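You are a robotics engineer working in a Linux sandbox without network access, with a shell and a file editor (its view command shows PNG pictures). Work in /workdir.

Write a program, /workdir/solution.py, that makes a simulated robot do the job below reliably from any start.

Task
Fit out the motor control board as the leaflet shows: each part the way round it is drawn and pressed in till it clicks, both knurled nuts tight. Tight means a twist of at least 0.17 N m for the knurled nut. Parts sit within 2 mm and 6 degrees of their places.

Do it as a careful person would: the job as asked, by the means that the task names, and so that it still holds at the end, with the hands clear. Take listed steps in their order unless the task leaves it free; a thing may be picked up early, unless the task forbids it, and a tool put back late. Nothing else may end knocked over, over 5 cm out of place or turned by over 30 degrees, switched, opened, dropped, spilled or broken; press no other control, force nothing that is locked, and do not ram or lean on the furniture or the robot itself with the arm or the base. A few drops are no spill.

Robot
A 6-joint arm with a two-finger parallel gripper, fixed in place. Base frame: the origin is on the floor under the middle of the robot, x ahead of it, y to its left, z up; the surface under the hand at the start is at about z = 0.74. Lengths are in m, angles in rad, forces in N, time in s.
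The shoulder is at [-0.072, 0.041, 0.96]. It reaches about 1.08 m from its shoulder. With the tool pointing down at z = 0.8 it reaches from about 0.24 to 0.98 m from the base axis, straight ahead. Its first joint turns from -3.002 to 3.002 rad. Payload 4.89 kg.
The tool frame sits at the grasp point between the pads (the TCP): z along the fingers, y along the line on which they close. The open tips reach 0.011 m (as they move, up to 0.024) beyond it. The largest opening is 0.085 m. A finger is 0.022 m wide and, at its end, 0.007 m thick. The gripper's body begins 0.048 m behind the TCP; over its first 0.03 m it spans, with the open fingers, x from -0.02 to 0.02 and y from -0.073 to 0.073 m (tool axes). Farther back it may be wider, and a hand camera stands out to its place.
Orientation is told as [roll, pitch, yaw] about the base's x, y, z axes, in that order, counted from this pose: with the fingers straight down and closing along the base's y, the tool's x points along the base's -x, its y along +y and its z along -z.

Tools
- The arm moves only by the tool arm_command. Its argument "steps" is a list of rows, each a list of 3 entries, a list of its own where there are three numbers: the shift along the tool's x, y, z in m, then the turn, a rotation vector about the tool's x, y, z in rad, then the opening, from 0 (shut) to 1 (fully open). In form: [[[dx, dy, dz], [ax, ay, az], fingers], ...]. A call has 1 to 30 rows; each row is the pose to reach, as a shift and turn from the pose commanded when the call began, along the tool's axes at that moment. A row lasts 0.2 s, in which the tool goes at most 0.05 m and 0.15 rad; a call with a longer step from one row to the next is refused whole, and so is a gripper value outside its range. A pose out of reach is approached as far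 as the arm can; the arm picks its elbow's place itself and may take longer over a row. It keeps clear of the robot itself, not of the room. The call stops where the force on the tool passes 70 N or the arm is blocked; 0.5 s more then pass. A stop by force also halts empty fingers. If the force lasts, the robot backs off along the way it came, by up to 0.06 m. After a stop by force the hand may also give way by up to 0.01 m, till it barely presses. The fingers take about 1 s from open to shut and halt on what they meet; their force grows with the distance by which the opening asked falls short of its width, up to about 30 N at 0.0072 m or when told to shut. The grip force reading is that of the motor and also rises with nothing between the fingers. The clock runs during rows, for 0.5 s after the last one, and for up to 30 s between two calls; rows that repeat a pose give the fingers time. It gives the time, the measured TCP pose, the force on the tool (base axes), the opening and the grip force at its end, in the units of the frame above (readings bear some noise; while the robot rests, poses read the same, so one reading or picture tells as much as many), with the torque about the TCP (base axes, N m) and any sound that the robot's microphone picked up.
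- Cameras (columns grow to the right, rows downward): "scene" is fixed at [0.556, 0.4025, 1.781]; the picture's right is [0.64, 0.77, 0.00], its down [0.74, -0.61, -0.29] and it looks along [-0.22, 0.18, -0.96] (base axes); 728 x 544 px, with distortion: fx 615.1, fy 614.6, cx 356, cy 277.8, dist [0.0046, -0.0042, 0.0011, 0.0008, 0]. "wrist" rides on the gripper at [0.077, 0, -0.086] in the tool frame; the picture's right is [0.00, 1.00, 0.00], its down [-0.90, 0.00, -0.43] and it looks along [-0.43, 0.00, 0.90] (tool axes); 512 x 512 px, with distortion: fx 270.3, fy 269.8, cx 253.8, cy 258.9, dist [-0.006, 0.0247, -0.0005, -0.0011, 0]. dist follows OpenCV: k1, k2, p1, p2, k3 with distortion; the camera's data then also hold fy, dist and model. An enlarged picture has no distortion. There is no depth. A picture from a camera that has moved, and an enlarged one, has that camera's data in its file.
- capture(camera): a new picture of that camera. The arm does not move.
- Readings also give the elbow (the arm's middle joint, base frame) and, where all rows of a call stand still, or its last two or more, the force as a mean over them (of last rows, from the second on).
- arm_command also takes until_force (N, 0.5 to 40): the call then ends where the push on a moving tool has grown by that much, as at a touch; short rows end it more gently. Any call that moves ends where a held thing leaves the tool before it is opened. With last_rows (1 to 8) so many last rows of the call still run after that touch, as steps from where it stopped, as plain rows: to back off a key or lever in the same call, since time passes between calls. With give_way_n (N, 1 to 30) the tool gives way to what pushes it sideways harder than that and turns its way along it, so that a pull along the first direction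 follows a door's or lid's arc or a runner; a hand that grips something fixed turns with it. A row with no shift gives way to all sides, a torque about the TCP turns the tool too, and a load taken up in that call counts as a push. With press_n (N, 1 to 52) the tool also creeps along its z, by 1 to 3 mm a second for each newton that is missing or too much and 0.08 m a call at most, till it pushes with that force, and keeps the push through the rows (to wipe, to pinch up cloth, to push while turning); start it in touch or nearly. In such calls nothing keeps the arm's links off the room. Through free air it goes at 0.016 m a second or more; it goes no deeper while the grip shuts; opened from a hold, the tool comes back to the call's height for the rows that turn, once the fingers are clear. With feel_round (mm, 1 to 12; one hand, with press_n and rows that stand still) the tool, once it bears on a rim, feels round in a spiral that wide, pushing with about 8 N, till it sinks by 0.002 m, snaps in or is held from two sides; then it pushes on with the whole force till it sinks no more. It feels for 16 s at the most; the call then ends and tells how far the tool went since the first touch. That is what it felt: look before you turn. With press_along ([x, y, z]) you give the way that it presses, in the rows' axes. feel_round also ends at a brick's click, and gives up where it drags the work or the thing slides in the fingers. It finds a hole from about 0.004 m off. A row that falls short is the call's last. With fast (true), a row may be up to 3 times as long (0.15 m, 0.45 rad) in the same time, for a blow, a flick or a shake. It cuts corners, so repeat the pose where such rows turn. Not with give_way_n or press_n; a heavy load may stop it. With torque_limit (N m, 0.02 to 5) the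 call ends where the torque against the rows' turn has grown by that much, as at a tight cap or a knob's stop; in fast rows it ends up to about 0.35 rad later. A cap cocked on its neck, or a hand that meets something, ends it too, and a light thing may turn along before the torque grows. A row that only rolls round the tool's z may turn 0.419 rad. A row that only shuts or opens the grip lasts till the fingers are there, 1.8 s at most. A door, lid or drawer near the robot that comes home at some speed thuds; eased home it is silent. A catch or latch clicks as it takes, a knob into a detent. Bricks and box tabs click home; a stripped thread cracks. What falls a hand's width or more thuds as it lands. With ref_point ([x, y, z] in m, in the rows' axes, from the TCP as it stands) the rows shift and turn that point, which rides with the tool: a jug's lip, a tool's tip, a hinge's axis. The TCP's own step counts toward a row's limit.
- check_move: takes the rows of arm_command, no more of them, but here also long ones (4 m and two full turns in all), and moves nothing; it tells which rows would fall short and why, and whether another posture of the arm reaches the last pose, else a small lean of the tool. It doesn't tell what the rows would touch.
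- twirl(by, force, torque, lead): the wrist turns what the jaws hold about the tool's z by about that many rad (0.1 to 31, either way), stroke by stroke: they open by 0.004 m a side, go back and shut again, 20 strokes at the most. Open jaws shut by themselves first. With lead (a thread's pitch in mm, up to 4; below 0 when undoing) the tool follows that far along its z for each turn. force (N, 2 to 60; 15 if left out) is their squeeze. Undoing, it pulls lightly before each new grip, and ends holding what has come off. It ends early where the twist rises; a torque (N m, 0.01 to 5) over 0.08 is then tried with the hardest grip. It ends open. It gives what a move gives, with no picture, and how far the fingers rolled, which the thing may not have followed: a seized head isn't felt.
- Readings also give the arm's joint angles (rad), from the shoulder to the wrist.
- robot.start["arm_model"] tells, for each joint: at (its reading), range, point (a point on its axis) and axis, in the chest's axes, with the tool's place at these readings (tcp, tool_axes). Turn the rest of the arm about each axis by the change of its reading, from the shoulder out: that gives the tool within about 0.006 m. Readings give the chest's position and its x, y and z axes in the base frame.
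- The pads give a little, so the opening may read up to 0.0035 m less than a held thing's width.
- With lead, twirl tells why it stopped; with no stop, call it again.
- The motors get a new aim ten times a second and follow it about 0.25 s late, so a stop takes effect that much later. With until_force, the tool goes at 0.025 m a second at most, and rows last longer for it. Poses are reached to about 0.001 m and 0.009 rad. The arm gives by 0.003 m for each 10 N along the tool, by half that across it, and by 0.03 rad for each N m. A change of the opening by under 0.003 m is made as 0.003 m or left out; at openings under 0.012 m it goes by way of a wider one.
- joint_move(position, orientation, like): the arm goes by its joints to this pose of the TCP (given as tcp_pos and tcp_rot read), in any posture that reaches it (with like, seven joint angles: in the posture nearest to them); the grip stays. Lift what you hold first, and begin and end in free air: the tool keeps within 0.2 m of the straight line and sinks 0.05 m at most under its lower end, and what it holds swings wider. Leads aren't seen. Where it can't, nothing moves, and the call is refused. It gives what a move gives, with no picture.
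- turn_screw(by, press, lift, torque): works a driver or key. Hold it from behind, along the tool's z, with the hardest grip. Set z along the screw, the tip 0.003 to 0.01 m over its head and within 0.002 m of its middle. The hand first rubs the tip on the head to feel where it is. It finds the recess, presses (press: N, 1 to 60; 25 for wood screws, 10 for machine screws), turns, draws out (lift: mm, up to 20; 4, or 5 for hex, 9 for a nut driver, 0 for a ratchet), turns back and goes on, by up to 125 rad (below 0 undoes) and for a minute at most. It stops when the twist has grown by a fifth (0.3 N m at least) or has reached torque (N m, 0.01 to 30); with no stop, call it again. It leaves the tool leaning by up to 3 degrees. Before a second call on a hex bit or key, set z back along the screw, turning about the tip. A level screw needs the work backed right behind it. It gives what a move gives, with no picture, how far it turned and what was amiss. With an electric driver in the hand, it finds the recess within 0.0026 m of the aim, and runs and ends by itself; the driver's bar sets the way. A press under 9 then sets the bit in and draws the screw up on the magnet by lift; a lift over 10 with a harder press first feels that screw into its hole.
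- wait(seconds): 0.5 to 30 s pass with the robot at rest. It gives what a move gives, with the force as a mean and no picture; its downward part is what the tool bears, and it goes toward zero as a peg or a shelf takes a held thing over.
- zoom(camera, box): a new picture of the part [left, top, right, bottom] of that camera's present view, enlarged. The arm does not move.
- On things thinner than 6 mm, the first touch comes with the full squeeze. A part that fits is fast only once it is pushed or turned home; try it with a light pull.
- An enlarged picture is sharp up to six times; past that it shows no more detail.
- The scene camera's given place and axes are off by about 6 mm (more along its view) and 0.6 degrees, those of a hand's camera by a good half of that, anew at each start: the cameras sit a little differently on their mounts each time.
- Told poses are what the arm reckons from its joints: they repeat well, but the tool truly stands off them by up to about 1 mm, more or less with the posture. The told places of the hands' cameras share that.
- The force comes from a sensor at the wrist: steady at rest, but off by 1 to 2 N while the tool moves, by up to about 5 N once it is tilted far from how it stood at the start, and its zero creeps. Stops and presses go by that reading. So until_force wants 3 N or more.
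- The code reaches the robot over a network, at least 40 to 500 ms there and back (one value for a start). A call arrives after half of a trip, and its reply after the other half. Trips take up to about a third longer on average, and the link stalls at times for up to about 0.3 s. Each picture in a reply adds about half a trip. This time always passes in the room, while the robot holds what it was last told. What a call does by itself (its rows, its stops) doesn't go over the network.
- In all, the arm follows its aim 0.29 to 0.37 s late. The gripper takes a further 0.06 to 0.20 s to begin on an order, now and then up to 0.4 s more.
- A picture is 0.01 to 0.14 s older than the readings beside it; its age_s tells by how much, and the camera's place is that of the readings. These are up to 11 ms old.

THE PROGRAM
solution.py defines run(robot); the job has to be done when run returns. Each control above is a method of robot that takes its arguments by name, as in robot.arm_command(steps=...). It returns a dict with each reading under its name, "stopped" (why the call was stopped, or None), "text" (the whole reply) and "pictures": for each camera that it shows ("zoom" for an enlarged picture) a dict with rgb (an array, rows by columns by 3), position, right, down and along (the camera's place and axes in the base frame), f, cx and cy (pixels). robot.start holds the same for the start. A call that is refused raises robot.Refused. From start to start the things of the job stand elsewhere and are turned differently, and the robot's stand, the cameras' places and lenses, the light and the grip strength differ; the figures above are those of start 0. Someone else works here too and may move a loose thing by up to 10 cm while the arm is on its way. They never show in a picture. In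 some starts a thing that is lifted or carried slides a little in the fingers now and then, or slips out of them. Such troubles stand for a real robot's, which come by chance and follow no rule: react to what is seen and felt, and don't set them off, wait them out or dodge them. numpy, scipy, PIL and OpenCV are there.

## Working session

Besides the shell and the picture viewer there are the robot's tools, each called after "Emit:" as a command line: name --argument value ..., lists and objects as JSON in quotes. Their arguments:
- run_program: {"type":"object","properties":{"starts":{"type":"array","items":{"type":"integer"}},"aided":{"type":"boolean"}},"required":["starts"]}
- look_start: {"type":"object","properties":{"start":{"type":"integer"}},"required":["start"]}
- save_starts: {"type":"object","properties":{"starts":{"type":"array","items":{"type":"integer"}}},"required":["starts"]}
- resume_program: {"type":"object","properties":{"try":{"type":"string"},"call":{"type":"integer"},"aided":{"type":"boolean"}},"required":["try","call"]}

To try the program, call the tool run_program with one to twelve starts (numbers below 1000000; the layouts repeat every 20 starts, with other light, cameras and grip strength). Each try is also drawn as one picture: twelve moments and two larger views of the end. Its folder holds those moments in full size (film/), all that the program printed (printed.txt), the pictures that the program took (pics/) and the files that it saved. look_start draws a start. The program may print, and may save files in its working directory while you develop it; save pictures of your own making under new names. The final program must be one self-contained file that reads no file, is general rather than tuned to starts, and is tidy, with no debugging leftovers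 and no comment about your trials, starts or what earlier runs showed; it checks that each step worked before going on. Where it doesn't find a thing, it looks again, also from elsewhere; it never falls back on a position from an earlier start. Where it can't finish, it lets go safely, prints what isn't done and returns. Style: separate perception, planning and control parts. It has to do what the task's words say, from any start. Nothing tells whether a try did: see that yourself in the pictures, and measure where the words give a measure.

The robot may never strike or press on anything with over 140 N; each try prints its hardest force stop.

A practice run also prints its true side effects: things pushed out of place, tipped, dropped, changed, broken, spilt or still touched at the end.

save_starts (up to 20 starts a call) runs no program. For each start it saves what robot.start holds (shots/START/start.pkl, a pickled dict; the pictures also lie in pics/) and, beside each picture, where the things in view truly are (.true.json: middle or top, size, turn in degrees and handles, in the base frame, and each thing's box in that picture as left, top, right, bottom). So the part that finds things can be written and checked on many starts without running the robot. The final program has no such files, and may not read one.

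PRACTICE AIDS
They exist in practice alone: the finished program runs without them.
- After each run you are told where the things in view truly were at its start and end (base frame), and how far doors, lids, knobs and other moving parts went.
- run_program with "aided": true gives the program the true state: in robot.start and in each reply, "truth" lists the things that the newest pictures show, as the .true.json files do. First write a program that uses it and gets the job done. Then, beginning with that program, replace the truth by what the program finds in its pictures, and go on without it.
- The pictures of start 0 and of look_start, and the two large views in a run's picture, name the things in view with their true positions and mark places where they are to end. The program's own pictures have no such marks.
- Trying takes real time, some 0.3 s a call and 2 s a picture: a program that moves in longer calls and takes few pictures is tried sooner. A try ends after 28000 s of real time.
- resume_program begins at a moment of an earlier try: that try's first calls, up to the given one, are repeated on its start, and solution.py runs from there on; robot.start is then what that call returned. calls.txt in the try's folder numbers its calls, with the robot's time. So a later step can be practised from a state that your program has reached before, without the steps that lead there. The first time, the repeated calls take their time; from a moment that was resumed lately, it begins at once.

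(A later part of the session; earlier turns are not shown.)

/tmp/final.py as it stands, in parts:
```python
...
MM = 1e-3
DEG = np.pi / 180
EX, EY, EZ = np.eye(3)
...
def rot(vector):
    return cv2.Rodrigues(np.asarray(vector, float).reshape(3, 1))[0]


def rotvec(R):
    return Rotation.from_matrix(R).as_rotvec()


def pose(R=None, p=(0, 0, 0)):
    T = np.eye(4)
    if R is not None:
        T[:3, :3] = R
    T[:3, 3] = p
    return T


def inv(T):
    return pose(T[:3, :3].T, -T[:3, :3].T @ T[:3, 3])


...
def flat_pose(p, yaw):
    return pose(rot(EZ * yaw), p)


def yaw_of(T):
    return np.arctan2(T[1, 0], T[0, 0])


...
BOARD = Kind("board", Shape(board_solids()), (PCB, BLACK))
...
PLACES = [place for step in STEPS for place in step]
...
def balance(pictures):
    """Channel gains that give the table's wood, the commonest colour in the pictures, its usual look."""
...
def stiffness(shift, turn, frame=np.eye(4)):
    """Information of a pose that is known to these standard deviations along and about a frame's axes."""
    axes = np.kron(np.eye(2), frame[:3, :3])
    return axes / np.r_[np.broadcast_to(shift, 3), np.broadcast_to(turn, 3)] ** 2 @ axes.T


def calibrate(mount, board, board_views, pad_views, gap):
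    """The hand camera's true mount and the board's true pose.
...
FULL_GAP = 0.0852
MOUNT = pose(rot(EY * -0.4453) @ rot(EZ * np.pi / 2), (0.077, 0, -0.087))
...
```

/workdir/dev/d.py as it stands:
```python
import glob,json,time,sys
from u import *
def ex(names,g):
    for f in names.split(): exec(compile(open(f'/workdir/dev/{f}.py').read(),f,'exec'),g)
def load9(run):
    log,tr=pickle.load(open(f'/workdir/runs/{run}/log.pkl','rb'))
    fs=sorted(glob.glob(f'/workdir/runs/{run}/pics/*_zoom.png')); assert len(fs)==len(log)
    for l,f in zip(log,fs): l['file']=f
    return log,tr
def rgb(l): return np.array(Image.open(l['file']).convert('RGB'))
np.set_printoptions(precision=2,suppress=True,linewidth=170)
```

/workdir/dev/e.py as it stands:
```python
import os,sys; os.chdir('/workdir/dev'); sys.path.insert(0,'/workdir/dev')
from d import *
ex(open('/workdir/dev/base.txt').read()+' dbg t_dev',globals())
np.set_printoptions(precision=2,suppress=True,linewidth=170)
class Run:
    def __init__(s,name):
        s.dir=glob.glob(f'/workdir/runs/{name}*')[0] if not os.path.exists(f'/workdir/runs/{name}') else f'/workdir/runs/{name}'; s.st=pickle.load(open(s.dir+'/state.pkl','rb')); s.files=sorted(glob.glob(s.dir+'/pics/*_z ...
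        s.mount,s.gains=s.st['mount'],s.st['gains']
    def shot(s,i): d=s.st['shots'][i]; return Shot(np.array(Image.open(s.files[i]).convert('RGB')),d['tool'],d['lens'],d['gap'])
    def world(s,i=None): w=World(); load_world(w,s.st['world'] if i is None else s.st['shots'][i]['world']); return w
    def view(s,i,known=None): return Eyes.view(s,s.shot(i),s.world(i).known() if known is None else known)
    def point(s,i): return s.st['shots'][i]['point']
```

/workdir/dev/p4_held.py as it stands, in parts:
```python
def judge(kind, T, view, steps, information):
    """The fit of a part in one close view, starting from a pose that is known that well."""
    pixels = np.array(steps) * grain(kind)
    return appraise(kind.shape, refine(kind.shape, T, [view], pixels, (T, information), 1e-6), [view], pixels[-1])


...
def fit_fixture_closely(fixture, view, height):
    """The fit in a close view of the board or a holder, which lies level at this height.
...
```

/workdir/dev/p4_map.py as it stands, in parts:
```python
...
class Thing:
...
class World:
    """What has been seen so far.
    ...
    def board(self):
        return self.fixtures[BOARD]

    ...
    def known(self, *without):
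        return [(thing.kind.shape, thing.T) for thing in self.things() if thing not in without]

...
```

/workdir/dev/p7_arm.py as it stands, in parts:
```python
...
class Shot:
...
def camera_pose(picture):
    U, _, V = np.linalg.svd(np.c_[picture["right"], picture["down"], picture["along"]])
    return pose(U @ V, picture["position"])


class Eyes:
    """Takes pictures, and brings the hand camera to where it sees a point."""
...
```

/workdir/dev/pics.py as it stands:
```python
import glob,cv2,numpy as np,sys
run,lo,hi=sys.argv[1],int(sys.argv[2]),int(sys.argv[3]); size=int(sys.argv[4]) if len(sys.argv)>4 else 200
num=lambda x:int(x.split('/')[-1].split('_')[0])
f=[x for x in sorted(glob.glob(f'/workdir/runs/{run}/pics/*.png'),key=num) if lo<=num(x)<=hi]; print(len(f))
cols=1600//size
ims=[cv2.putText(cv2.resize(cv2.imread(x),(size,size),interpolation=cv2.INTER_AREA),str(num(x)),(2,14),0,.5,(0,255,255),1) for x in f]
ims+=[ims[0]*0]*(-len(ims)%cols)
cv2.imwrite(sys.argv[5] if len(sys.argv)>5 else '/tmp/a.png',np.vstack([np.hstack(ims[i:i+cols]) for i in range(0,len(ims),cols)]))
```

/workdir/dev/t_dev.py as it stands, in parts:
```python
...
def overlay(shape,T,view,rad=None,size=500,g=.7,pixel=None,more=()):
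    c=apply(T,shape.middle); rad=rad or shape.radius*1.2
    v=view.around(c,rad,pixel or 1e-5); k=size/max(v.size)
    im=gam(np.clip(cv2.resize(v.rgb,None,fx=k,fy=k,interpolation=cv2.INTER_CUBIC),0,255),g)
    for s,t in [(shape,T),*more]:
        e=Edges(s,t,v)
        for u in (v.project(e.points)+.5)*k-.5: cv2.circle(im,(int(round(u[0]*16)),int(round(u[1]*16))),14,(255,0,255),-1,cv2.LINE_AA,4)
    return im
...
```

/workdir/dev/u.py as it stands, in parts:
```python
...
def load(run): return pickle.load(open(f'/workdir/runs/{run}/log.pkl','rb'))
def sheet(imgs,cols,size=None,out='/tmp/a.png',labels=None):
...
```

View /tmp/a.png

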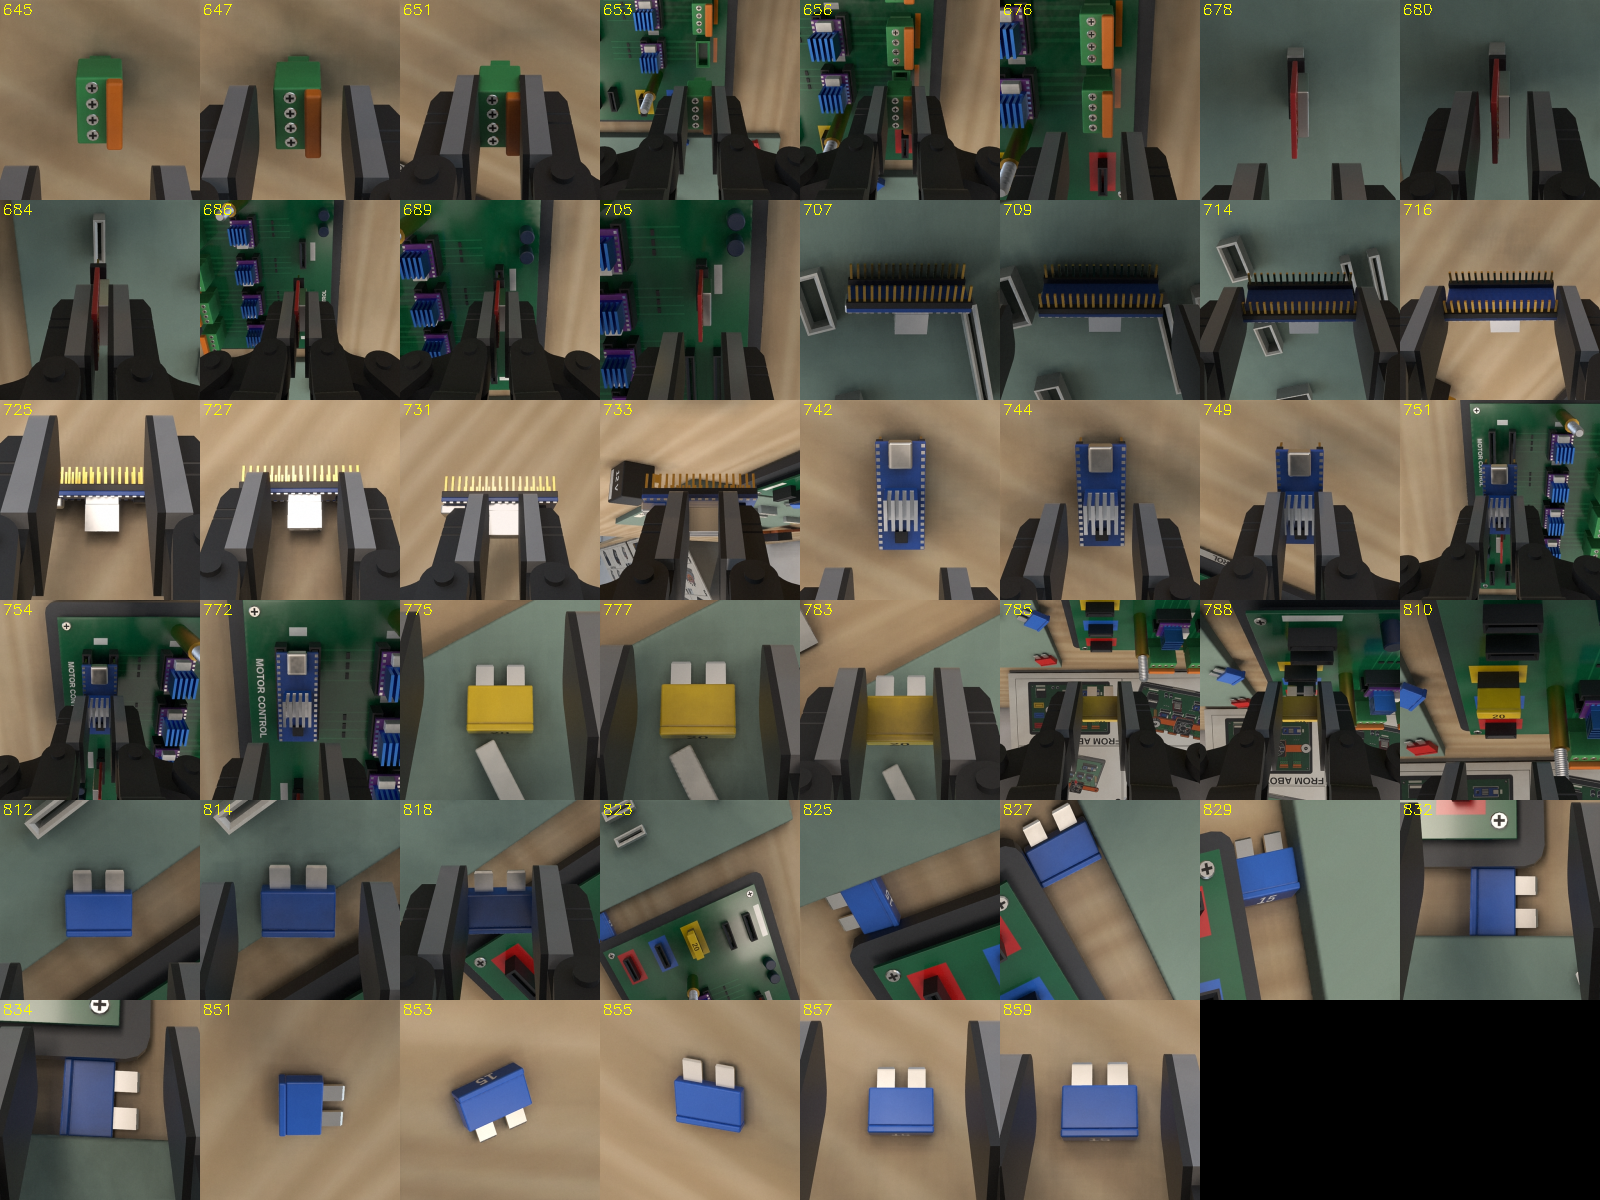

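```bash
cd /workdir/dev; cat p4_cal.py p4_held.py; cat p9_hand.py
```

```text
def stiffness(shift, turn, frame=np.eye(4)):
    """Information of a pose that is known to these standard deviations along and about a frame's axes."""
    axes = np.kron(np.eye(2), frame[:3, :3])
    return axes / np.r_[np.broadcast_to(shift, 3), np.broadcast_to(turn, 3)] ** 2 @ axes.T


def calibrate(mount, board, board_views, pad_views, gap):
    """The hand camera's true mount and the board's true pose.

    The views carry the told camera poses. The board, seen from several sides, shows how the camera is
    turned; the finger pads show where it sits.
    """
    seen = []
    for view in board_views:
        fit = refine(BOARD.shape, board, [view], np.array([3, 2, 1.5, 1, 0.6, 0.5, 0.3, 0.2]) * MM, slack=1e-6)
        seen.append((view.camera @ inv(mount), inv(view.camera) @ fit.T))
    pads, middle = pads_shape(gap), finger_tip(gap) * EZ - 18 * MM * EZ

    def unpack(x):
        return mount @ pose(rot(x[3:6]), x[:3]), pose(rot(x[9:]) @ board[:3, :3], board[:3, 3] + x[6:9])

    def misfit(x):
        camera, placed = unpack(x)
        terms = [x[:3] / (5 * MM), x[3:6] / 0.008, placed[2, :2] / 0.001]
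        for tool, relative in seen:
            error = inv(placed) @ tool @ camera @ relative
            terms += [error[:3, 3] / (0.5 * MM), rotvec(error[:3, :3]) / 0.002]
        if anchor is not None:
            terms.append((apply(camera, anchor) - middle) / (0.1 * MM))
        return np.concatenate(terms)

    x, anchor = np.zeros(12), None
    for _ in range(3):
        x = least_squares(misfit, x, x_scale=1e-3, loss="soft_l1", f_scale=2).x
        camera, placed = unpack(x)
        views = [View(v.rgb, camera, v.f, *v.centre) for v in pad_views]
        fit = refine(pads, np.eye(4), views, np.array([1, 0.6, 0.4, 0.25, 0.15, 0.12]) * MM,
                     (np.eye(4), stiffness(10 * MM, 0.001)), slack=1e-6)
        anchor = apply(inv(camera) @ fit.T, middle)
    return camera, placed


def judge(kind, T, view, steps, information):
    """The fit of a part in one close view, starting from a pose that is known that well."""
    pixels = np.array(steps) * grain(kind)
    return appraise(kind.shape, refine(kind.shape, T, [view], pixels, (T, information), 1e-6), [view], pixels[-1])


def merit(fit):
    return fit.score + 4 * fit.edges


def fit_lying(kind, T, view):
    """The fit of a part that should lie at T, and whether it looks more as if it lay another way round."""
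    information = stiffness(np.array([1.5, 1.5, 0.4]) * MM, [0.008, 0.008, 0.04])
    fit = judge(kind, T, view, (4, 2.5, 1.5, 1), information)
    others = [judge(kind, other, view, (2.5, 1.5, 1), information) for other in lookalikes(kind, fit.T)[:7]]
    note('sight', fit, (fit.T - T)[:3, 3], angle_between(fit.T, T) / DEG, max([merit(o) for o in others], default=0) - merit(fit))
    return fit, any(merit(other) > merit(fit) + 0.5 for other in others)


def level_edge_support(kind, T, view):
    """How well the picture bears out those edges of a held part that a slide in the jaws would displace."""
    pixel = 1.3 * grain(kind)
    edges = Edges(kind.shape, T, view.around(apply(T, kind.shape.middle), kind.shape.radius + 9 * pixel, pixel))
    edges.weight = edges.weight * edges.across[:, 1] ** 2
    return edges.support()


def fit_in_jaws(kind, T, view, tool, gap, leeway):
    """The fit of a held part that was at T, to within the leeway.

    One picture tells little of depth and of a turn between the pads, so these are kept unless the part has slid.
    """
    middle = apply(T, kind.shape.middle)
    sight, closing = unit(middle - view.eye), tool[:3, 1]
    firmly = stiffness(leeway * np.array([1, 0.6, 0.4]), leeway * np.array([33, 13, 33]),
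                       pose(np.c_[np.cross(closing, sight), closing, sight]))
    still = judge(kind, T, view, (2.2, 1.5, 1, 1), firmly)
    moved = np.linalg.norm(apply(still.T, kind.shape.middle) - middle)
    if moved < 3 * leeway and level_edge_support(kind, still.T, view) > 0.6:
        note('  steady', still)
        return still

    def worth(fit):
        slide = np.linalg.norm(apply(fit.T, kind.shape.middle) - middle)
        return merit(fit) - 2.5 * angle_between(fit.T, T) - 40 * slide

    pivot = apply(tool, (finger_tip(gap) - 4 * MM) * EZ)
    loosely = (stiffness(np.array([1.2, 1.2, 3]) * MM, 1)
               + stiffness(np.array([1, 0.5 * MM, 1]), [0.03, 0.08, 0.03], tool))
    fits = []
    for sag, turn in itertools.product(np.array([-3.5, 0, 3.5, 7, 11]) * MM, np.arange(-36, 37, 12) * DEG):
        R = rot(closing * turn)
        fits.append(judge(kind, pose(R, pivot - R @ pivot - sag * EZ) @ T, view, (3.5, 2.2), loosely))
    fits = [judge(kind, fit.T, view, (2.2, 1.5, 1, 1), loosely) for fit in sorted(fits, key=worth)[-5:]]
    slid = max(fits, key=worth)
    note('  steady', still, 'slid', slid)
    return slid if worth(slid) > worth(still) - 0.15 else still


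def fit_over_seat(kind, seat, view, heights):
    """The fit of a part that stands in a seat, at about one of these heights over it; None if it is not seen there."""
    information = stiffness(np.array([0.4, 0.4, 3]) * MM, [0.03, 0.03, 0.02], seat)
    fits = [judge(kind, shifted(seat, height * EZ), view, (3, 2, 1.4, 1), information) for height in heights]
    note('  gauge', *[(fit, (inv(seat) @ fit.T)[:3, 3]) for fit in sorted(fits, key=merit)[-1:]])
    half = max(heights) / 2
    fits = [fit for fit in fits if convincing(fit) and fit.edges > 0.7 and angle_between(fit.T, seat) < 8 * DEG
            and np.all(np.abs((inv(seat) @ fit.T)[:3, 3] - half * EZ) < [2 * MM, 2 * MM, half + 2.5 * MM])]
    return max(fits, key=merit, default=None)


def fit_fixture_closely(fixture, view, height):
    """The fit in a close view of the board or a holder, which lies level at this height.

    A holder's long edges are easily taken for one another, so it is also tried shifted across them.
    """
    shape, T = fixture.kind.shape, flat_pose([*fixture.T[:2, 3], height], yaw_of(fixture.T))
    information = stiffness(np.array([1.5, 1.5, 0.5]) * MM, [0.002, 0.002, 0.005])
    starts = [(T, (1, 0.6, 0.4, 0.25))]
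    if fixture.kind is not BOARD:
        starts += [(T @ pose(p=across * MM * EY), (0.4, 0.25, 0.25)) for across in (0, -1.5, 1.5, -3, 3)]
    fits = [refine(shape, start, [view], np.array(steps) * MM, (start, information), 1e-6) for start, steps in starts]
    fits = [appraise(shape, fit, [view], 0.25 * MM) for fit in fits]
    return max(fits, key=lambda fit: merit(fit) - 0.1 * distance_between(fit.T, T) / MM)


class Hand:
    """Takes a part, watches how it sits in the jaws, and lets it go. held is its pose in the tool's frame."""

    def __init__(self, arm, eyes, world):
        self.arm, self.eyes, self.world = arm, eyes, world
        self.kind, self.held, self.width = None, None, 0.0

    @property
    def part(self):
        return self.arm.tool @ self.held

    def take(self, thing, move):
        arm, planned = self.arm, thing.T
        arm.opening = move.opening
        arm.travel(Space(self.world), shifted(planned @ move.hold, move.back * STAND_OFF))
        if abs(arm.gap - move.opening) > 1 * MM:
            arm.rest()
        try:
            for short in (10 * MM, 0):
                self._sight(thing, planned, short > 0, move.goal.turns_left < AS_IT_LIES)
                self._approach(thing, move, short)
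            arm.set_gap(0)
            note('gripped', arm.gap * 1e3, move.width * 1e3, str(arm.force))
            least = 0.5 * move.width if move.goal.turns_left >= AS_IT_LIES else move.width - 3.5 * MM
            if not least < arm.gap < move.width + 2.5 * MM:
                thing.doubt = 5 * MM
                raise Trouble("the jaws did not close on the part")
        except Trouble:
            arm.set_gap(move.opening)
            arm.glide(shifted(planned @ move.hold, move.back * STAND_OFF), 8 * MM)
            raise
        off = apply(inv(thing.T @ move.hold), arm.measured()[:3, 3]) * [1, 0, 1]
        self.world.loose.remove(thing)
        self.kind, self.width = thing.kind, arm.gap
        self._hold(inv(move.hold @ pose(p=off)))
        arm.follow([shifted(arm.tool, up * EZ) for up in (*np.arange(2, 13, 2) * MM, 20 * MM, 30 * MM, LIFT, LIFT)])
        if not self.holding():
            raise Trouble("the part slipped from the fingers")
        if move.goal.turns_left < AS_IT_LIES:
            self.watch(leeway=0.6 * MM)

    def _sight(self, thing, planned, from_afar, way_round_matters):
        """Makes sure that a part lies as the move was planned for, and corrects its pose.

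        From near by, the fingers may shade the part too much for that.
        """
        kind = thing.kind
        view = self.eyes.view(self.eyes.shoot(thing.middle, kind.shape.radius + 12 * MM), self.world.known(thing))
        fit, turned = fit_lying(kind, thing.T, view)
        seen = fit.edges > 0.66 and fit.colour > 0.6
        if (turned and way_round_matters) if seen else (from_afar and fit.shown > 0.03):
            thing.doubt = 5 * MM
            raise Trouble("the part does not lie as it did")
        if not seen:
            return
        thing.T = pose(thing.T[:3, :3], fit.T[:3, 3]) if kind is NUT and thing.T[2, 2] > 0.995 else fit.T
        moved = np.linalg.norm(thing.middle - apply(planned, kind.shape.middle))
        if moved > 3 * MM or angle_between(thing.T, planned) > 7 * DEG:
            thing.doubt = 2 * MM
            raise Trouble("the part has shifted")

    def _approach(self, thing, move, short):
        """Feels the way to just short of the hold, or to it; round a thin part the tips go right down to the ground."""
        arm, target = self.arm, thing.T @ move.hold
        ground = apply(thing.T, thing.kind.shape.corners)[:, 2].min()
        grazing = not short and abs(finger_boxes(move.width).at(target).lowest() - ground) < 1.3 * MM
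        if grazing:
            target = shifted(target, 0.5 * MM * EZ)
        touched = arm.feel(shifted(target, move.back * short), 4)
        if touched and distance_between(arm.tool, target) > 2 * MM:
            thing.doubt = 2 * MM
            raise Trouble("the fingers met something")
        if grazing and not touched:
            arm.feel(shifted(target, -4.5 * MM * EZ), 3)
            note('graze', (arm.tool - target)[:3, 3])

    def _hold(self, held):
        self.held = held
        self.arm.load = Boxes.of(self.kind.shape.boxes).at(held)

    def holding(self):
        return self.kind is not None and self.arm.gap > max(0.3 * self.width, 0.3 * MM)

    def watch(self, radius=0.0, leeway=0.2 * MM):
        """Takes a picture of the held part, corrects its pose in the jaws, and returns the shot."""
        kind = self.kind
        if not self.holding():
            raise Trouble("the part slipped from the fingers")
        middle = apply(self.part, kind.shape.middle * [1, 1, 0.5])
        shot = self.eyes.shoot(middle, max(radius, kind.shape.radius + 15 * MM))
        fit = fit_in_jaws(kind, self.part, self.eyes.view(shot, self.world.known()), shot.tool, shot.gap, leeway)
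        held = inv(shot.tool) @ fit.T
        note('watch', apply(held, kind.shape.middle) - apply(self.held, kind.shape.middle), str(rotvec(held[:3, :3] @ self.held[:3, :3].T) / DEG))
        if fit.edges < 0.6:
            raise Trouble("the part does not sit in the jaws as it should")
        self._hold(held)
        return shot

    def carry(self, T):
        self.arm.travel(Space(self.world), T @ inv(self.held))

    def forget(self):
        self.kind, self.arm.load = None, Boxes.of([])

    def let_go(self, spare, way=EZ):
        """Opens the jaws and draws the hand back; returns the pose in which the part was left."""
        arm, part = self.arm, self.arm.measured() @ self.held
        arm.set_gap(opened(self.width, spare))
        self.forget()
        arm.follow([shifted(arm.tool, way * s) for s in np.array([3, 7, 12, 20, 30, 42, 42]) * MM])
        return part

    def set_down(self, goal, blind=False):
        """Lowers the part onto the table till it touches, and leaves it there."""
        arm, kind = self.arm, self.kind
        self.carry(shifted(goal.T, LIFT * EZ))
        if not blind:
            self.watch()
        above = shifted(goal.T, 10 * MM * EZ) @ inv(self.held)
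        touched = arm.feel(above, 5)
        free = arm.rest()
        if not touched:
            arm.feel(shifted(above, (-30 if blind else -13) * MM * EZ), 3)
        early = (self.part - goal.T)[2, 3]
        note('down', touched, early * 1e3, str(arm.force - free))
        if early > 6 * MM and not blind:
            self.world.spots = [spot for spot in self.world.spots if np.linalg.norm((spot - goal.T[:3, 3])[:2]) > 0.03]
            arm.shift(LIFT * EZ)
            raise Trouble("the spot is not free")
        arm.rest()
        arm.unload(free)
        self.let_go(8 * MM, unit(EZ - 0.5 * arm.tool[:3, 2]))
        thing = self.world.add(kind, goal.T)
        thing.doubt = 5 * MM * (blind or abs(early) > 2 * MM)


class Fitter:
    """Puts the held part into its place on the board, or into a holder."""
    SEARCH = np.array([0, 1.3, -1.3, 2.4, -2.4]) * MM
    HARDEST_IN_GRIP, HARDEST, LIGHTLY = 30, 45, 7
    TIGHTENING = (0.24,) * 5 + (0.21, 0.19)

    def __init__(self, arm, eyes, world, hand):
        self.arm, self.eyes, self.world, self.hand = arm, eyes, world, hand
        self.kind, self.fixture, self.place, self.level = None, None, None, 0.0

    @property
    def seat(self):
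        return self.fixture.T @ self.place

    @property
    def entry(self):
        """How high the part stands over its seat when it begins to go in."""
        return (POST_TOP * MM - self.place[2, 3] if self.kind in (BRIDGE, NUT) else 0.0) - self.kind.shape.low[2]

    def fit(self, goal):
        """Returns the part's pose in the fixture's frame once it is home."""
        self.kind, self.fixture, self.place = self.hand.kind, goal.fixture, inv(goal.fixture.T) @ goal.T
        on_board = self.fixture is self.world.board
        self.level = self.world.table + (0 if on_board else HOLDER_TOP) * MM
        self.hand.carry(shifted(self.seat, HOVER * EZ))
        if self.kind is NUT:
            self._screw_on()
        elif self.kind is BRIDGE or not on_board:
            self._stand_in()
        else:
            self._plug_in()
        return self.place

    def _height(self):
        return (self.arm.measured() @ self.hand.held - self.seat)[2, 3]

    def _locate(self, shot):
        """Brings the fixture's pose up to date from a shot; tells whether it was seen."""
        known = self.world.known(self.fixture, *map(self.world.fixtures.get, MATS))
        held = [(self.kind.shape, self.hand.part)] if self.hand.kind else []
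        fit = fit_fixture_closely(self.fixture, self.eyes.view(shot, known + held), self.level)
        note('fixture', fit, (fit.T @ self.place - self.seat)[:3, 3])
        if fit.edges > 0.55:
            self.fixture.T = fit.T
        return fit.edges > 0.55

    def _aim(self):
        """The part's pose in its seat; where the hand has no room for that, tipped a little as a socket allows."""
        hand = self.hand
        axis, tip = self.arm.tool[:3, 1], apply(self.seat, self.kind.shape.low[2] * EZ)
        for degrees in (0, 2, -2, 4, -4, 6, -6):
            T = pose(p=tip) @ pose(rot(axis * degrees * DEG)) @ pose(p=-tip) @ self.seat
            if Space(self.world).room(T @ inv(hand.held), hand_boxes(hand.width), strain=30)[0] > -0.5 * MM:
                return T
        raise Trouble("the part sits too far askew in the jaws")

    def _line_up(self, aside):
        """Brings the part to just above its seat, by what the camera shows of both."""
        arm, hand = self.arm, self.hand
        for tries in range(4):
            if not self._locate(hand.watch(55 * MM)) and not tries and not aside:
                self.world.board.doubt = 1 * MM
                raise Trouble(f"the {self.fixture.kind.name} does not lie as it did")
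            if self.kind is NUT:
                self.place = pose(rot(EZ * yaw_of(inv(self.fixture.T) @ hand.part)), self.place[:3, 3])
            sight = unit((self.seat[:3, 3] - apply(arm.tool, MOUNT[:3, 3])) * [1, 1, 0])
            above = shifted(self._aim(), (self.entry + 3 * MM) * EZ + aside * sight)
            off = distance_between(above, hand.part) + 0.05 * angle_between(above, hand.part)
            if off > 8 * MM:
                arm.glide(shifted(above, 7 * MM * EZ) @ inv(hand.held), 10 * MM, 0)
            if arm.glide(above @ inv(hand.held), 3 * MM, settle=2, until_force=6) or off < 1.5 * MM:
                return

    def _push(self, most, height, deepest):
        """Pushes down harder and harder, yielding sideways; tells whether there was a click.

        It gives up where the part bears on a rim, sinks deeper than its seat, or takes the most force.
        """
        arm = self.arm
        free, heard = arm.rest(), len(arm.sounds)
        arm.feel(shifted(arm.tool, (deepest - height()) * EZ), 3)
        arm.rest()
        first = height()
        for _ in range(40):
            push = arm.force - free
            note('  press', height() * 1e3, str(push), arm.sounds[-1])
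            on_rim = first > self.entry - 1 * MM and push[2] > 18 and first - height() < 0.6 * MM and self.hand.kind
            if "snap" in "".join(arm.sounds[heard:]) or on_rim or push[2] > most or height() < deepest + 0.5 * MM:
                break
            arm.shift(push * [0.35, 0.35, 0] * arm.GIVE - 1.3 * MM * EZ, settle=2)
        arm.unload(free)
        return "snap" in "".join(arm.sounds[heard:])

    def _gauge(self, highest):
        """How high the camera shows the part, at its higher end, over its seat; None if it is not seen there."""
        shot = self.eyes.shoot(apply(self.seat, self.kind.shape.middle), max(45 * MM, self.kind.shape.radius + 15 * MM))
        if self.fixture is self.world.board:
            self._locate(shot)
        fit = fit_over_seat(self.kind, self.seat, self.eyes.view(shot, self.world.known()), (0, highest / 2, highest))
        return fit and (fit.T - self.seat)[2, 3] + max(abs(fit.T[2, 0]) - 2 * DEG, 0) * self.kind.shape.high[0]

    def _back_out(self):
        self.arm.shift((self.entry + 4 * MM - min(self._height(), 0)) * EZ, 3 * MM, settle=1)

    def _leave(self, height):
        """Gives up on a part that has been let go over its seat, so that it is looked for and taken anew."""
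        self.world.add(self.kind, shifted(self.seat, (height or 0) * EZ)).doubt = 2 * MM
        raise Trouble(f"the {self.kind.name} is not home")

    def _plug_in(self):
        for aside in self.SEARCH:
            self._line_up(aside)
            clicked = self._push(self.HARDEST_IN_GRIP, self._height, -2.5 * MM)
            height = 0.0 if clicked else self._gauge(self.entry) if self._height() < self.entry - 1.5 * MM else None
            if height is not None and height < self.entry - 1.5 * MM:
                break
            self._back_out()
        else:
            raise Trouble("the socket was not found")
        self.hand.let_go(5 * MM)
        height = self._gauge(self.entry)
        for _ in range(2):
            if height is not None and (height > 1.7 * MM or not clicked):
                with suppress(Trouble):
                    clicked = self._press_from_above(height) or clicked
                height = self._gauge(self.entry)
        if not (clicked if height is None else height < (3 if clicked else 1.2) * MM):
            self._leave(height)

    def _press_from_above(self, height):
        """Presses the part home with the shut finger tips."""
        arm, corners = self.arm, self.kind.shape.corners
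        top = corners[corners[:, 2] > corners[:, 2].max() - 0.5 * MM]
        point = (top.min(0) + top.max(0)) / 2 * [1, 0.5, 1] + finger_tip(0) * EZ
        tools = [self.seat @ pose(rot(EZ * a * DEG) @ DOWN, point) for a in (90, 270, 0, 180, 45, 135, 225, 315)]
        space, hand = Space(self.world), hand_boxes(0)
        room = np.minimum(*(space.room([shifted(tool, up * EZ) for tool in tools], hand, 4 * MM)
                            for up in (0, 25 * MM)))
        tool = tools[room.argmax()]
        space.boxes += Thing(self.kind, shifted(self.seat, height * EZ)).boxes()
        arm.travel(space, shifted(tool, 35 * MM * EZ))
        arm.set_gap(0)
        arm.glide(shifted(tool, (height + 4 * MM) * EZ), 6 * MM, settle=0)
        clicked = self._push(self.HARDEST, lambda: (arm.measured() - tool)[2, 3], -2 * MM)
        arm.shift(40 * MM * EZ, 10 * MM)
        arm.set_gap(40 * MM)
        return clicked

    def _stand_in(self):
        for aside in self.SEARCH * (0.6 if self.kind is BRIDGE else 1):
            self._line_up(aside)
            self._push(self.LIGHTLY, self._height, -1.5 * MM)
            if self._height() < 2.2 * MM:
                break
            self._back_out()
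        else:
            raise Trouble("the part does not go in")
        self.hand.let_go(5 * MM)
        height = self._gauge(self.entry)
        if height is None or height > 1.8 * MM:
            self._leave(height)

    def _screw_on(self):
        arm = self.arm
        for aside in self.SEARCH * 0.6:
            self._line_up(aside)
            self._push(3, self._height, 0)
            if self._height() < self.entry - 3 * MM:
                break
            self._back_out()
        else:
            raise Trouble("the nut does not go onto its post")
        for again in (False, True):
            tight, grip = self._tighten(), arm.tool
            self.hand.let_go(12 * MM)
            height = self._gauge(6 * MM)
            if tight and (height or 0) < 3 * MM:
                return
            if not tight and (height is None or height > 4.5 * MM):
                self._leave(height)
            if again or arm.feel(grip):
                raise Stuck("a nut does not screw down tight")

    def _tighten(self):
        """Twirls the nut down its post; tells whether the twist rose to the torque asked for."""
        for torque in self.TIGHTENING:
            text = self.arm.twirl(by=25, force=15, torque=torque, lead=1.0)
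            note('twirl', self._height() * 1e3, text[text.find('fingers rolled'):].replace('\n', ' / ')[:300])
            if self.arm.gap < self.hand.width:
                break
            if "rose to the torque" in text:
                return True
        return False
```

```bash
cd /workdir/dev; cat > fr.py <<'E'
exec(open('/workdir/dev/e.py').read())
import json
class FRun:
    """a run of the final build, from its pictures alone"""
    def __init__(s,name,x,y,deg):
        s.dir=f'/workdir/runs/{name}'; num=lambda f:int(os.path.basename(f).split('_')[0])
        s.files={num(f):f for f in sorted(glob.glob(s.dir+'/pics/*_zoom.png'),key=num)}; s.ids=list(s.files)
        cachef=f'/tmp/cal_{name}.pkl'
        if os.path.exists(cachef): s.mount,s.gains,s.board=pickle.load(open(cachef,'rb')); return
        k=next(k for k in range(len(s.ids)) if np.allclose(s.shot(s.ids[k]).tool,s.shot(s.ids[k+1]).tool,atol=4e-4))
        fly=[i for i in s.ids[:k] if s.shot(i).lens[0]<330]; boards=[i for i in s.ids[k-4:k]]
        s.mount,s.gains=MOUNT,balance([s.shot(i).rgb for i in fly if i not in boards])
        s.mount,s.board=calibrate(MOUNT,flat_pose([x,y,.74],deg*DEG),[s.view(i) for i in boards],[s.view(i,gap=.05) for i in s.ids[k:k+2]],.05)
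        pickle.dump((s.mount,s.gains,s.board),open(cachef,'wb'))
    def shot(s,i,gap=FULL_GAP):
        j=json.load(open(s.files[i][:-4]+'.json'))
        return Shot(np.array(Image.open(s.files[i]).convert('RGB')),camera_pose(j)@inv(MOUNT),(j['f'],j['cx'],j['cy']),gap)
    def view(s,i,known=(),gap=FULL_GAP): return Eyes.view(s,s.shot(i,gap),known)
E
cat > /tmp/s.py <<'E'
exec(open('/workdir/dev/fr.py').read())
r=FRun('025_start102',.638,.335,-90)
print(r.board[:3,3]*1e3, yaw_of(r.board)/DEG)
print([(n,k.name,T[:3,3]*1e3) for n,(k,T) in enumerate(PLACES)])
E
OMP_NUM_THREADS=1 python3 /tmp/s.py; python3 pics.py 025_start102 860 1200 160;  cat t_dev.py | head -60
```

```text
55
from u import *
def camT(pic):
    C=np.c_[pic['right'],pic['down'],pic['along']]; U,_,V=np.linalg.svd(C); return pose(U@V,pic['position'])
def mkview(pic,X=np.eye(4),gain=1): return View(pic['rgb'].astype(np.float32)*np.float32(gain),camT(pic)@X,pic['f'],pic['cx'],pic['cy'])
def overlay(shape,T,view,rad=None,size=500,g=.7,pixel=None,more=()):
    c=apply(T,shape.middle); rad=rad or shape.radius*1.2
    v=view.around(c,rad,pixel or 1e-5); k=size/max(v.size)
    im=gam(np.clip(cv2.resize(v.rgb,None,fx=k,fy=k,interpolation=cv2.INTER_CUBIC),0,255),g)
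    for s,t in [(shape,T),*more]:
        e=Edges(s,t,v)
        for u in (v.project(e.points)+.5)*k-.5: cv2.circle(im,(int(round(u[0]*16)),int(round(u[1]*16))),14,(255,0,255),-1,cv2.LINE_AA,4)
    return im
def tune(build,P,free,groups,pixel,rounds=4,width=1.5,pri=3.):
    """groups: list of (pose, [views]); every view gets its own shift, every group its own pose"""
    P=dict(P); P0=dict(P); st=[[T.copy(),np.zeros((len(V),3))] for T,V in groups]
    for it in range(rounds):
        S=Shape(build(P)); D=[(Shape(build({**P,k:P[k]+.01})).quads-S.quads)/.01 for k in free]
        m=len(free); Hs=np.eye(m)/pri**2; gs=-np.array([P[k]-P0[k] for k in free])/pri**2
        for s,(T,V) in zip(st,groups):
            f=refine(S,s[0],V,[pixel],slips=s[1],slack=.5*MM); s[0],s[1]=f.T,f.slips
            n=m+6+3*len(V); H=np.zeros((n,n)); g=np.zeros(n); H[m+6:,m+6:]=np.eye(n-m-6)/(.5*MM)**2; g[m+6:]=-s[1].ravel()/(.5*MM)**2
            H[m:m+6,m:m+6]+=np.eye(6)
            piv=apply(f.T,S.middle)
            for k,v in enumerate(V):
                e=Edges(S,shifted(f.T,f.slips[k]),v.around(piv,S.radius+9*pixel,pixel))
                if len(e.points)<5: continue
                J=np.zeros((len(e.points),n)); J[:,m:m+6]=e.slopes(piv); J[:,m+6+3*k:m+9+3*k]=J[:,m:m+3]
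                fa,ed,sh=e.source
                for j,d in enumerate(D):
                    J[:,j]=np.sum(((d[fa,ed]*(1-sh[:,None])+d[fa,(ed+1)%4]*sh[:,None])@f.T[:3,:3].T)*J[:,m:m+3],1)
                o,w=e.pull(np.zeros(len(J)),width); w=w*.3
                H+=(J*w[:,None]).T@J; g+=J.T@(w*o)*(1+.8/width**2)
            K=H[:m,m:]@np.linalg.inv(H[m:,m:]); Hs+=H[:m,:m]-K@H[m:,:m]; gs+=g[:m]-K@g[m:]
        x=np.linalg.solve(Hs,gs)
        for k,d in zip(free,x): P[k]+=d
    sd=np.sqrt(np.diag(np.linalg.inv(Hs)))
    print(' '.join(f'{k}={P[k]:.2f}'+(f'(±{s:.1f})' if s>.1 else '') for k,s in zip(free,sd)))
    return P,stTraceback (most recent call last):
  File "/tmp/s.py", line 2, in <module>
    r=FRun('025_start102',.638,.335,-90)
  File "<string>", line 12, in __init__
  File "p3_colour", line 69, in balance
ValueError: need at least one array to concatenate
```

View /tmp/a.png

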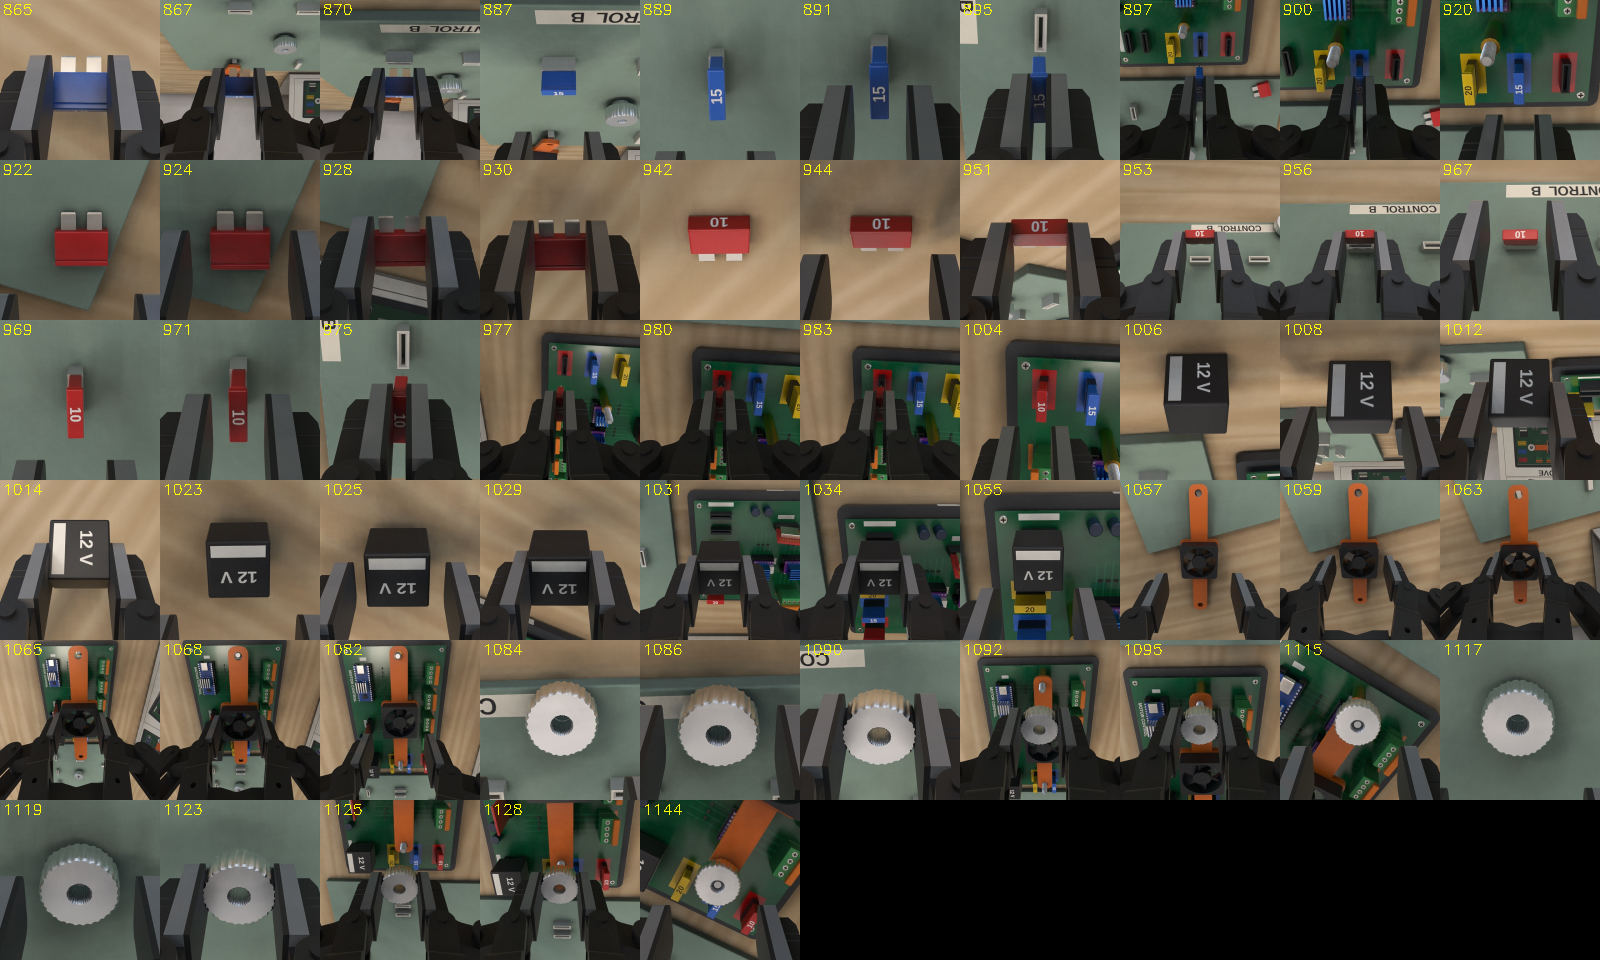

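```bash
cd /workdir/dev; sed -i 's/fly=\[i for i in s.ids\[:k\] if s.shot(i).lens\[0\]<330\]/fly=s.ids[:k-4]/' fr.py
cat > /tmp/s.py <<'E'
exec(open('/workdir/dev/fr.py').read())
r=FRun('025_start102',.638,.335,-90)
print(r.board[:3,3]*1e3, yaw_of(r.board)/DEG)
n=[n for n,(k,T) in enumerate(PLACES) if 'radio' in k.name][0]; kind,place=PLACES[n]; print(n,place[:3,3]*1e3,kind.shape.low*1e3,kind.shape.high*1e3,kind.shape.middle*1e3)
ims=[]
for i,gap in ((705,.016),(751,.018),(772,.028),(1031,.024),(1082,.04),(1125,.022)):
    w=World(); w.fixtures[BOARD]=Thing(BOARD,r.board.copy())
    v=r.view(i,[],gap); f=fit_fixture_closely(w.board,v,r.board[2,3]); w.board.T=f.T
    seat=f.T@place; v=r.view(i,w.known(),gap)
    fits=[judge(kind,seat@pose(rot(EY*a*DEG),[0,0,h*MM]),v,(3,2,1.4,1),stiffness(np.array([.6,.3,1.5])*MM,[.03,.1,.02],seat)) for a in (-8,0,8) for h in (0,1.5)]
    g=max(fits,key=merit); L=inv(seat)@g.T
    print(i,f.edges,g,L[:3,3]*1e3,rotvec(L[:3,:3])/DEG)
    ims.append(overlay(kind.shape,seat,v,size=500))
sheet(ims,3)
E
OMP_NUM_THREADS=1 python3 /tmp/s.py
```

```text
[638.21 337.25 739.25] -90.07946273852832
8 [  8.  -38.   22.7] [-10.95  -4.39  -6.  ] [10.95  2.9  29.9 ] [ 0.   -0.75 11.95]
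705 0.5836282003513759 Fit(T=array([[-0.01,  1.  , -0.01,  0.6 ],
       [-1.  , -0.01, -0.01,  0.33],
       [-0.01,  0.01,  1.  ,  0.76],
       [ 0.  ,  0.  ,  0.  ,  1.  ]]), slips=array([[-0., -0., -0.]]), information=array([[ 3.06e+09, -9.13e+07,  1.06e+08,  3.99e+05,  2.52e+07,  8.28e+06],
       [-9.13e+07,  3.74e+08,  1.74e+08, -9.38e+05, -4.49e+05, -7.54e+05],
       [ 1.06e+08,  1.74e+08,  9.24e+07, -6.01e+05,  1.08e+06,  5.07e+04],
       [ 3.99e+05, -9.38e+05, -6.01e+05,  4.13e+04,  7.38e+03,  6.92e+02],
       [ 2.52e+07, -4.49e+05,  1.08e+06,  7.38e+03,  5.07e+05,  3.52e+04],
       [ 8.28e+06, -7.54e+05,  5.07e+04,  6.92e+02,  3.52e+04,  1.64e+05]]), score=np.float64(4.204670563630357), edges=np.float64(0.9162010564765183), colour=np.float64(1.125702365959722), shown=np.float64(0.4785817740544751)) [-0.14 -0.23  0.89] [ 0.26  0.22 -0.33]
751 0.5127500134056415 Fit(T=array([[-0.02,  1.  ,  0.01,  0.6 ],
       [-1.  , -0.02, -0.01,  0.33],
       [-0.01, -0.01,  1.  ,  0.76],
       [ 0.  ,  0.  ,  0.  ,  1.  ]]), slips=array([[-0.,  0.,  0.]]), information=array([[ 6.98e+08, -1.31e+07, -1.38e+07,  8.12e+04,  6.40e+06, -2.05e+06],
       [-1.31e+07,  7.01e+07, -5.86e+07, -3.72e+05, -1.31e+05,  3.18e+04],
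       [-1.38e+07, -5.86e+07,  5.32e+07,  3.40e+05, -1.30e+05,  4.97e+04],
       [ 8.12e+04, -3.72e+05,  3.40e+05,  1.23e+04,  2.25e+03,  7.44e+02],
       [ 6.40e+06, -1.31e+05, -1.30e+05,  2.25e+03,  1.21e+05, -9.89e+03],
       [-2.05e+06,  3.18e+04,  4.97e+04,  7.44e+02, -9.89e+03,  3.94e+04]]), score=np.float64(3.060888438059873), edges=np.float64(0.6996727247378691), colour=np.float64(0.48277708652460083), shown=np.float64(0.5421026998317072)) [-0.92 -0.55  1.49] [-0.68  0.69 -0.89]
772 0.4562757356184266 Fit(T=array([[-0.02,  1.  ,  0.02,  0.6 ],
       [-1.  , -0.02, -0.05,  0.33],
       [-0.04, -0.03,  1.  ,  0.76],
       [ 0.  ,  0.  ,  0.  ,  1.  ]]), slips=array([[ 0.,  0., -0.]]), information=array([[ 6.29e+08, -5.12e+06, -1.17e+07, -1.72e+05, -4.88e+06, -6.65e+06],
       [-5.12e+06,  3.14e+08, -2.52e+08,  8.46e+04,  2.09e+05,  2.57e+05],
       [-1.17e+07, -2.52e+08,  2.04e+08, -5.87e+04, -4.40e+04, -3.75e+04],
       [-1.72e+05,  8.46e+04, -5.87e+04,  8.96e+02,  1.41e+03,  1.92e+03],
       [-4.88e+06,  2.09e+05, -4.40e+04,  1.41e+03,  4.20e+04,  5.33e+04],
       [-6.65e+06,  2.57e+05, -3.75e+04,  1.92e+03,  5.33e+04,  7.55e+04]]), score=np.float64(4.000103933157895), edges=np.float64(0.9865295340538732), colour=np.float64(0.640360612344294), shown=np.float64(0.08330530532595683)) [ 0.68 -0.2  -0.69] [-1.34  2.62 -1.11]
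1031 0.5833971347475618 Fit(T=array([[-0.01,  1.  ,  0.01,  0.6 ],
       [-0.98, -0.  , -0.18,  0.33],
       [-0.18, -0.01,  0.98,  0.76],
       [ 0.  ,  0.  ,  0.  ,  1.  ]]), slips=array([[-0., -0.,  0.]]), information=array([[ 7.37e+08, -1.16e+08,  3.22e+08, -3.67e+05,  5.03e+06,  2.11e+06],
       [-1.16e+08,  2.69e+08,  2.53e+07, -6.05e+05, -5.16e+05, -7.61e+05],
       [ 3.22e+08,  2.53e+07,  1.68e+08, -3.75e+05,  2.64e+06,  8.82e+05],
       [-3.67e+05, -6.05e+05, -3.75e+05,  2.49e+04, -8.05e+02, -8.77e+03],
       [ 5.03e+06, -5.16e+05,  2.64e+06, -8.05e+02,  1.18e+05,  2.86e+04],
       [ 2.11e+06, -7.61e+05,  8.82e+05, -8.77e+03,  2.86e+04,  3.27e+04]]), score=np.float64(4.351704393880069), edges=np.float64(0.8604736666064124), colour=np.float64(1.0076682529385952), shown=np.float64(0.9018861679438667)) [ 0.19 -0.15  1.24] [-0.72 10.58 -0.66]
1082 0.4430844921906502 Fit(T=array([[-0.02,  1.  ,  0.01,  0.6 ],
       [-0.99, -0.02, -0.15,  0.33],
       [-0.15, -0.01,  0.99,  0.77],
       [ 0.  ,  0.  ,  0.  ,  1.  ]]), slips=array([[ 0., -0.,  0.]]), information=array([[ 2.70e+08, -4.77e+07, -4.37e+07, -1.36e+05, -6.92e+05, -1.80e+06],
       [-4.77e+07,  5.65e+07, -1.75e+07,  1.02e+04, -8.29e+04,  4.88e+05],
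       [-4.37e+07, -1.75e+07,  2.25e+07,  3.70e+04,  2.15e+05,  2.19e+05],
       [-1.36e+05,  1.02e+04,  3.70e+04,  2.29e+03,  2.87e+03,  1.95e+03],
       [-6.92e+05, -8.29e+04,  2.15e+05,  2.87e+03,  1.73e+04,  1.77e+03],
       [-1.80e+06,  4.88e+05,  2.19e+05,  1.95e+03,  1.77e+03,  2.13e+04]]), score=np.float64(3.432092384728173), edges=np.float64(0.8130458717838855), colour=np.float64(0.4341506412782969), shown=np.float64(0.41339279477490476)) [-0.54  0.39  4.18] [-0.36  8.7  -1.55]
1125 0.40066925168995626 Fit(T=array([[-0.02,  1.  ,  0.01,  0.6 ],
       [-0.98, -0.02, -0.19,  0.33],
       [-0.19, -0.01,  0.98,  0.77],
       [ 0.  ,  0.  ,  0.  ,  1.  ]]), slips=array([[ 0., -0.,  0.]]), information=array([[ 7.71e+08, -3.45e+07, -2.17e+08,  9.50e+05,  6.70e+06,  4.13e+06],
       [-3.45e+07,  7.69e+07, -1.06e+07, -1.79e+05,  1.30e+05, -4.93e+05],
       [-2.17e+08, -1.06e+07,  6.85e+07, -2.15e+05, -2.20e+06, -1.08e+06],
       [ 9.50e+05, -1.79e+05, -2.15e+05,  1.02e+04,  8.30e+03,  1.16e+04],
       [ 6.70e+06,  1.30e+05, -2.20e+06,  8.30e+03,  1.54e+05,  3.00e+04],
       [ 4.13e+06, -4.93e+05, -1.08e+06,  1.16e+04,  3.00e+04,  4.19e+04]]), score=np.float64(4.896433910277201), edges=np.float64(0.9909895695587139), colour=np.float64(2.0786373958693325), shown=np.float64(0.44759946900568676)) [0.07 0.22 3.11] [-0.44 10.7  -1.75]
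```

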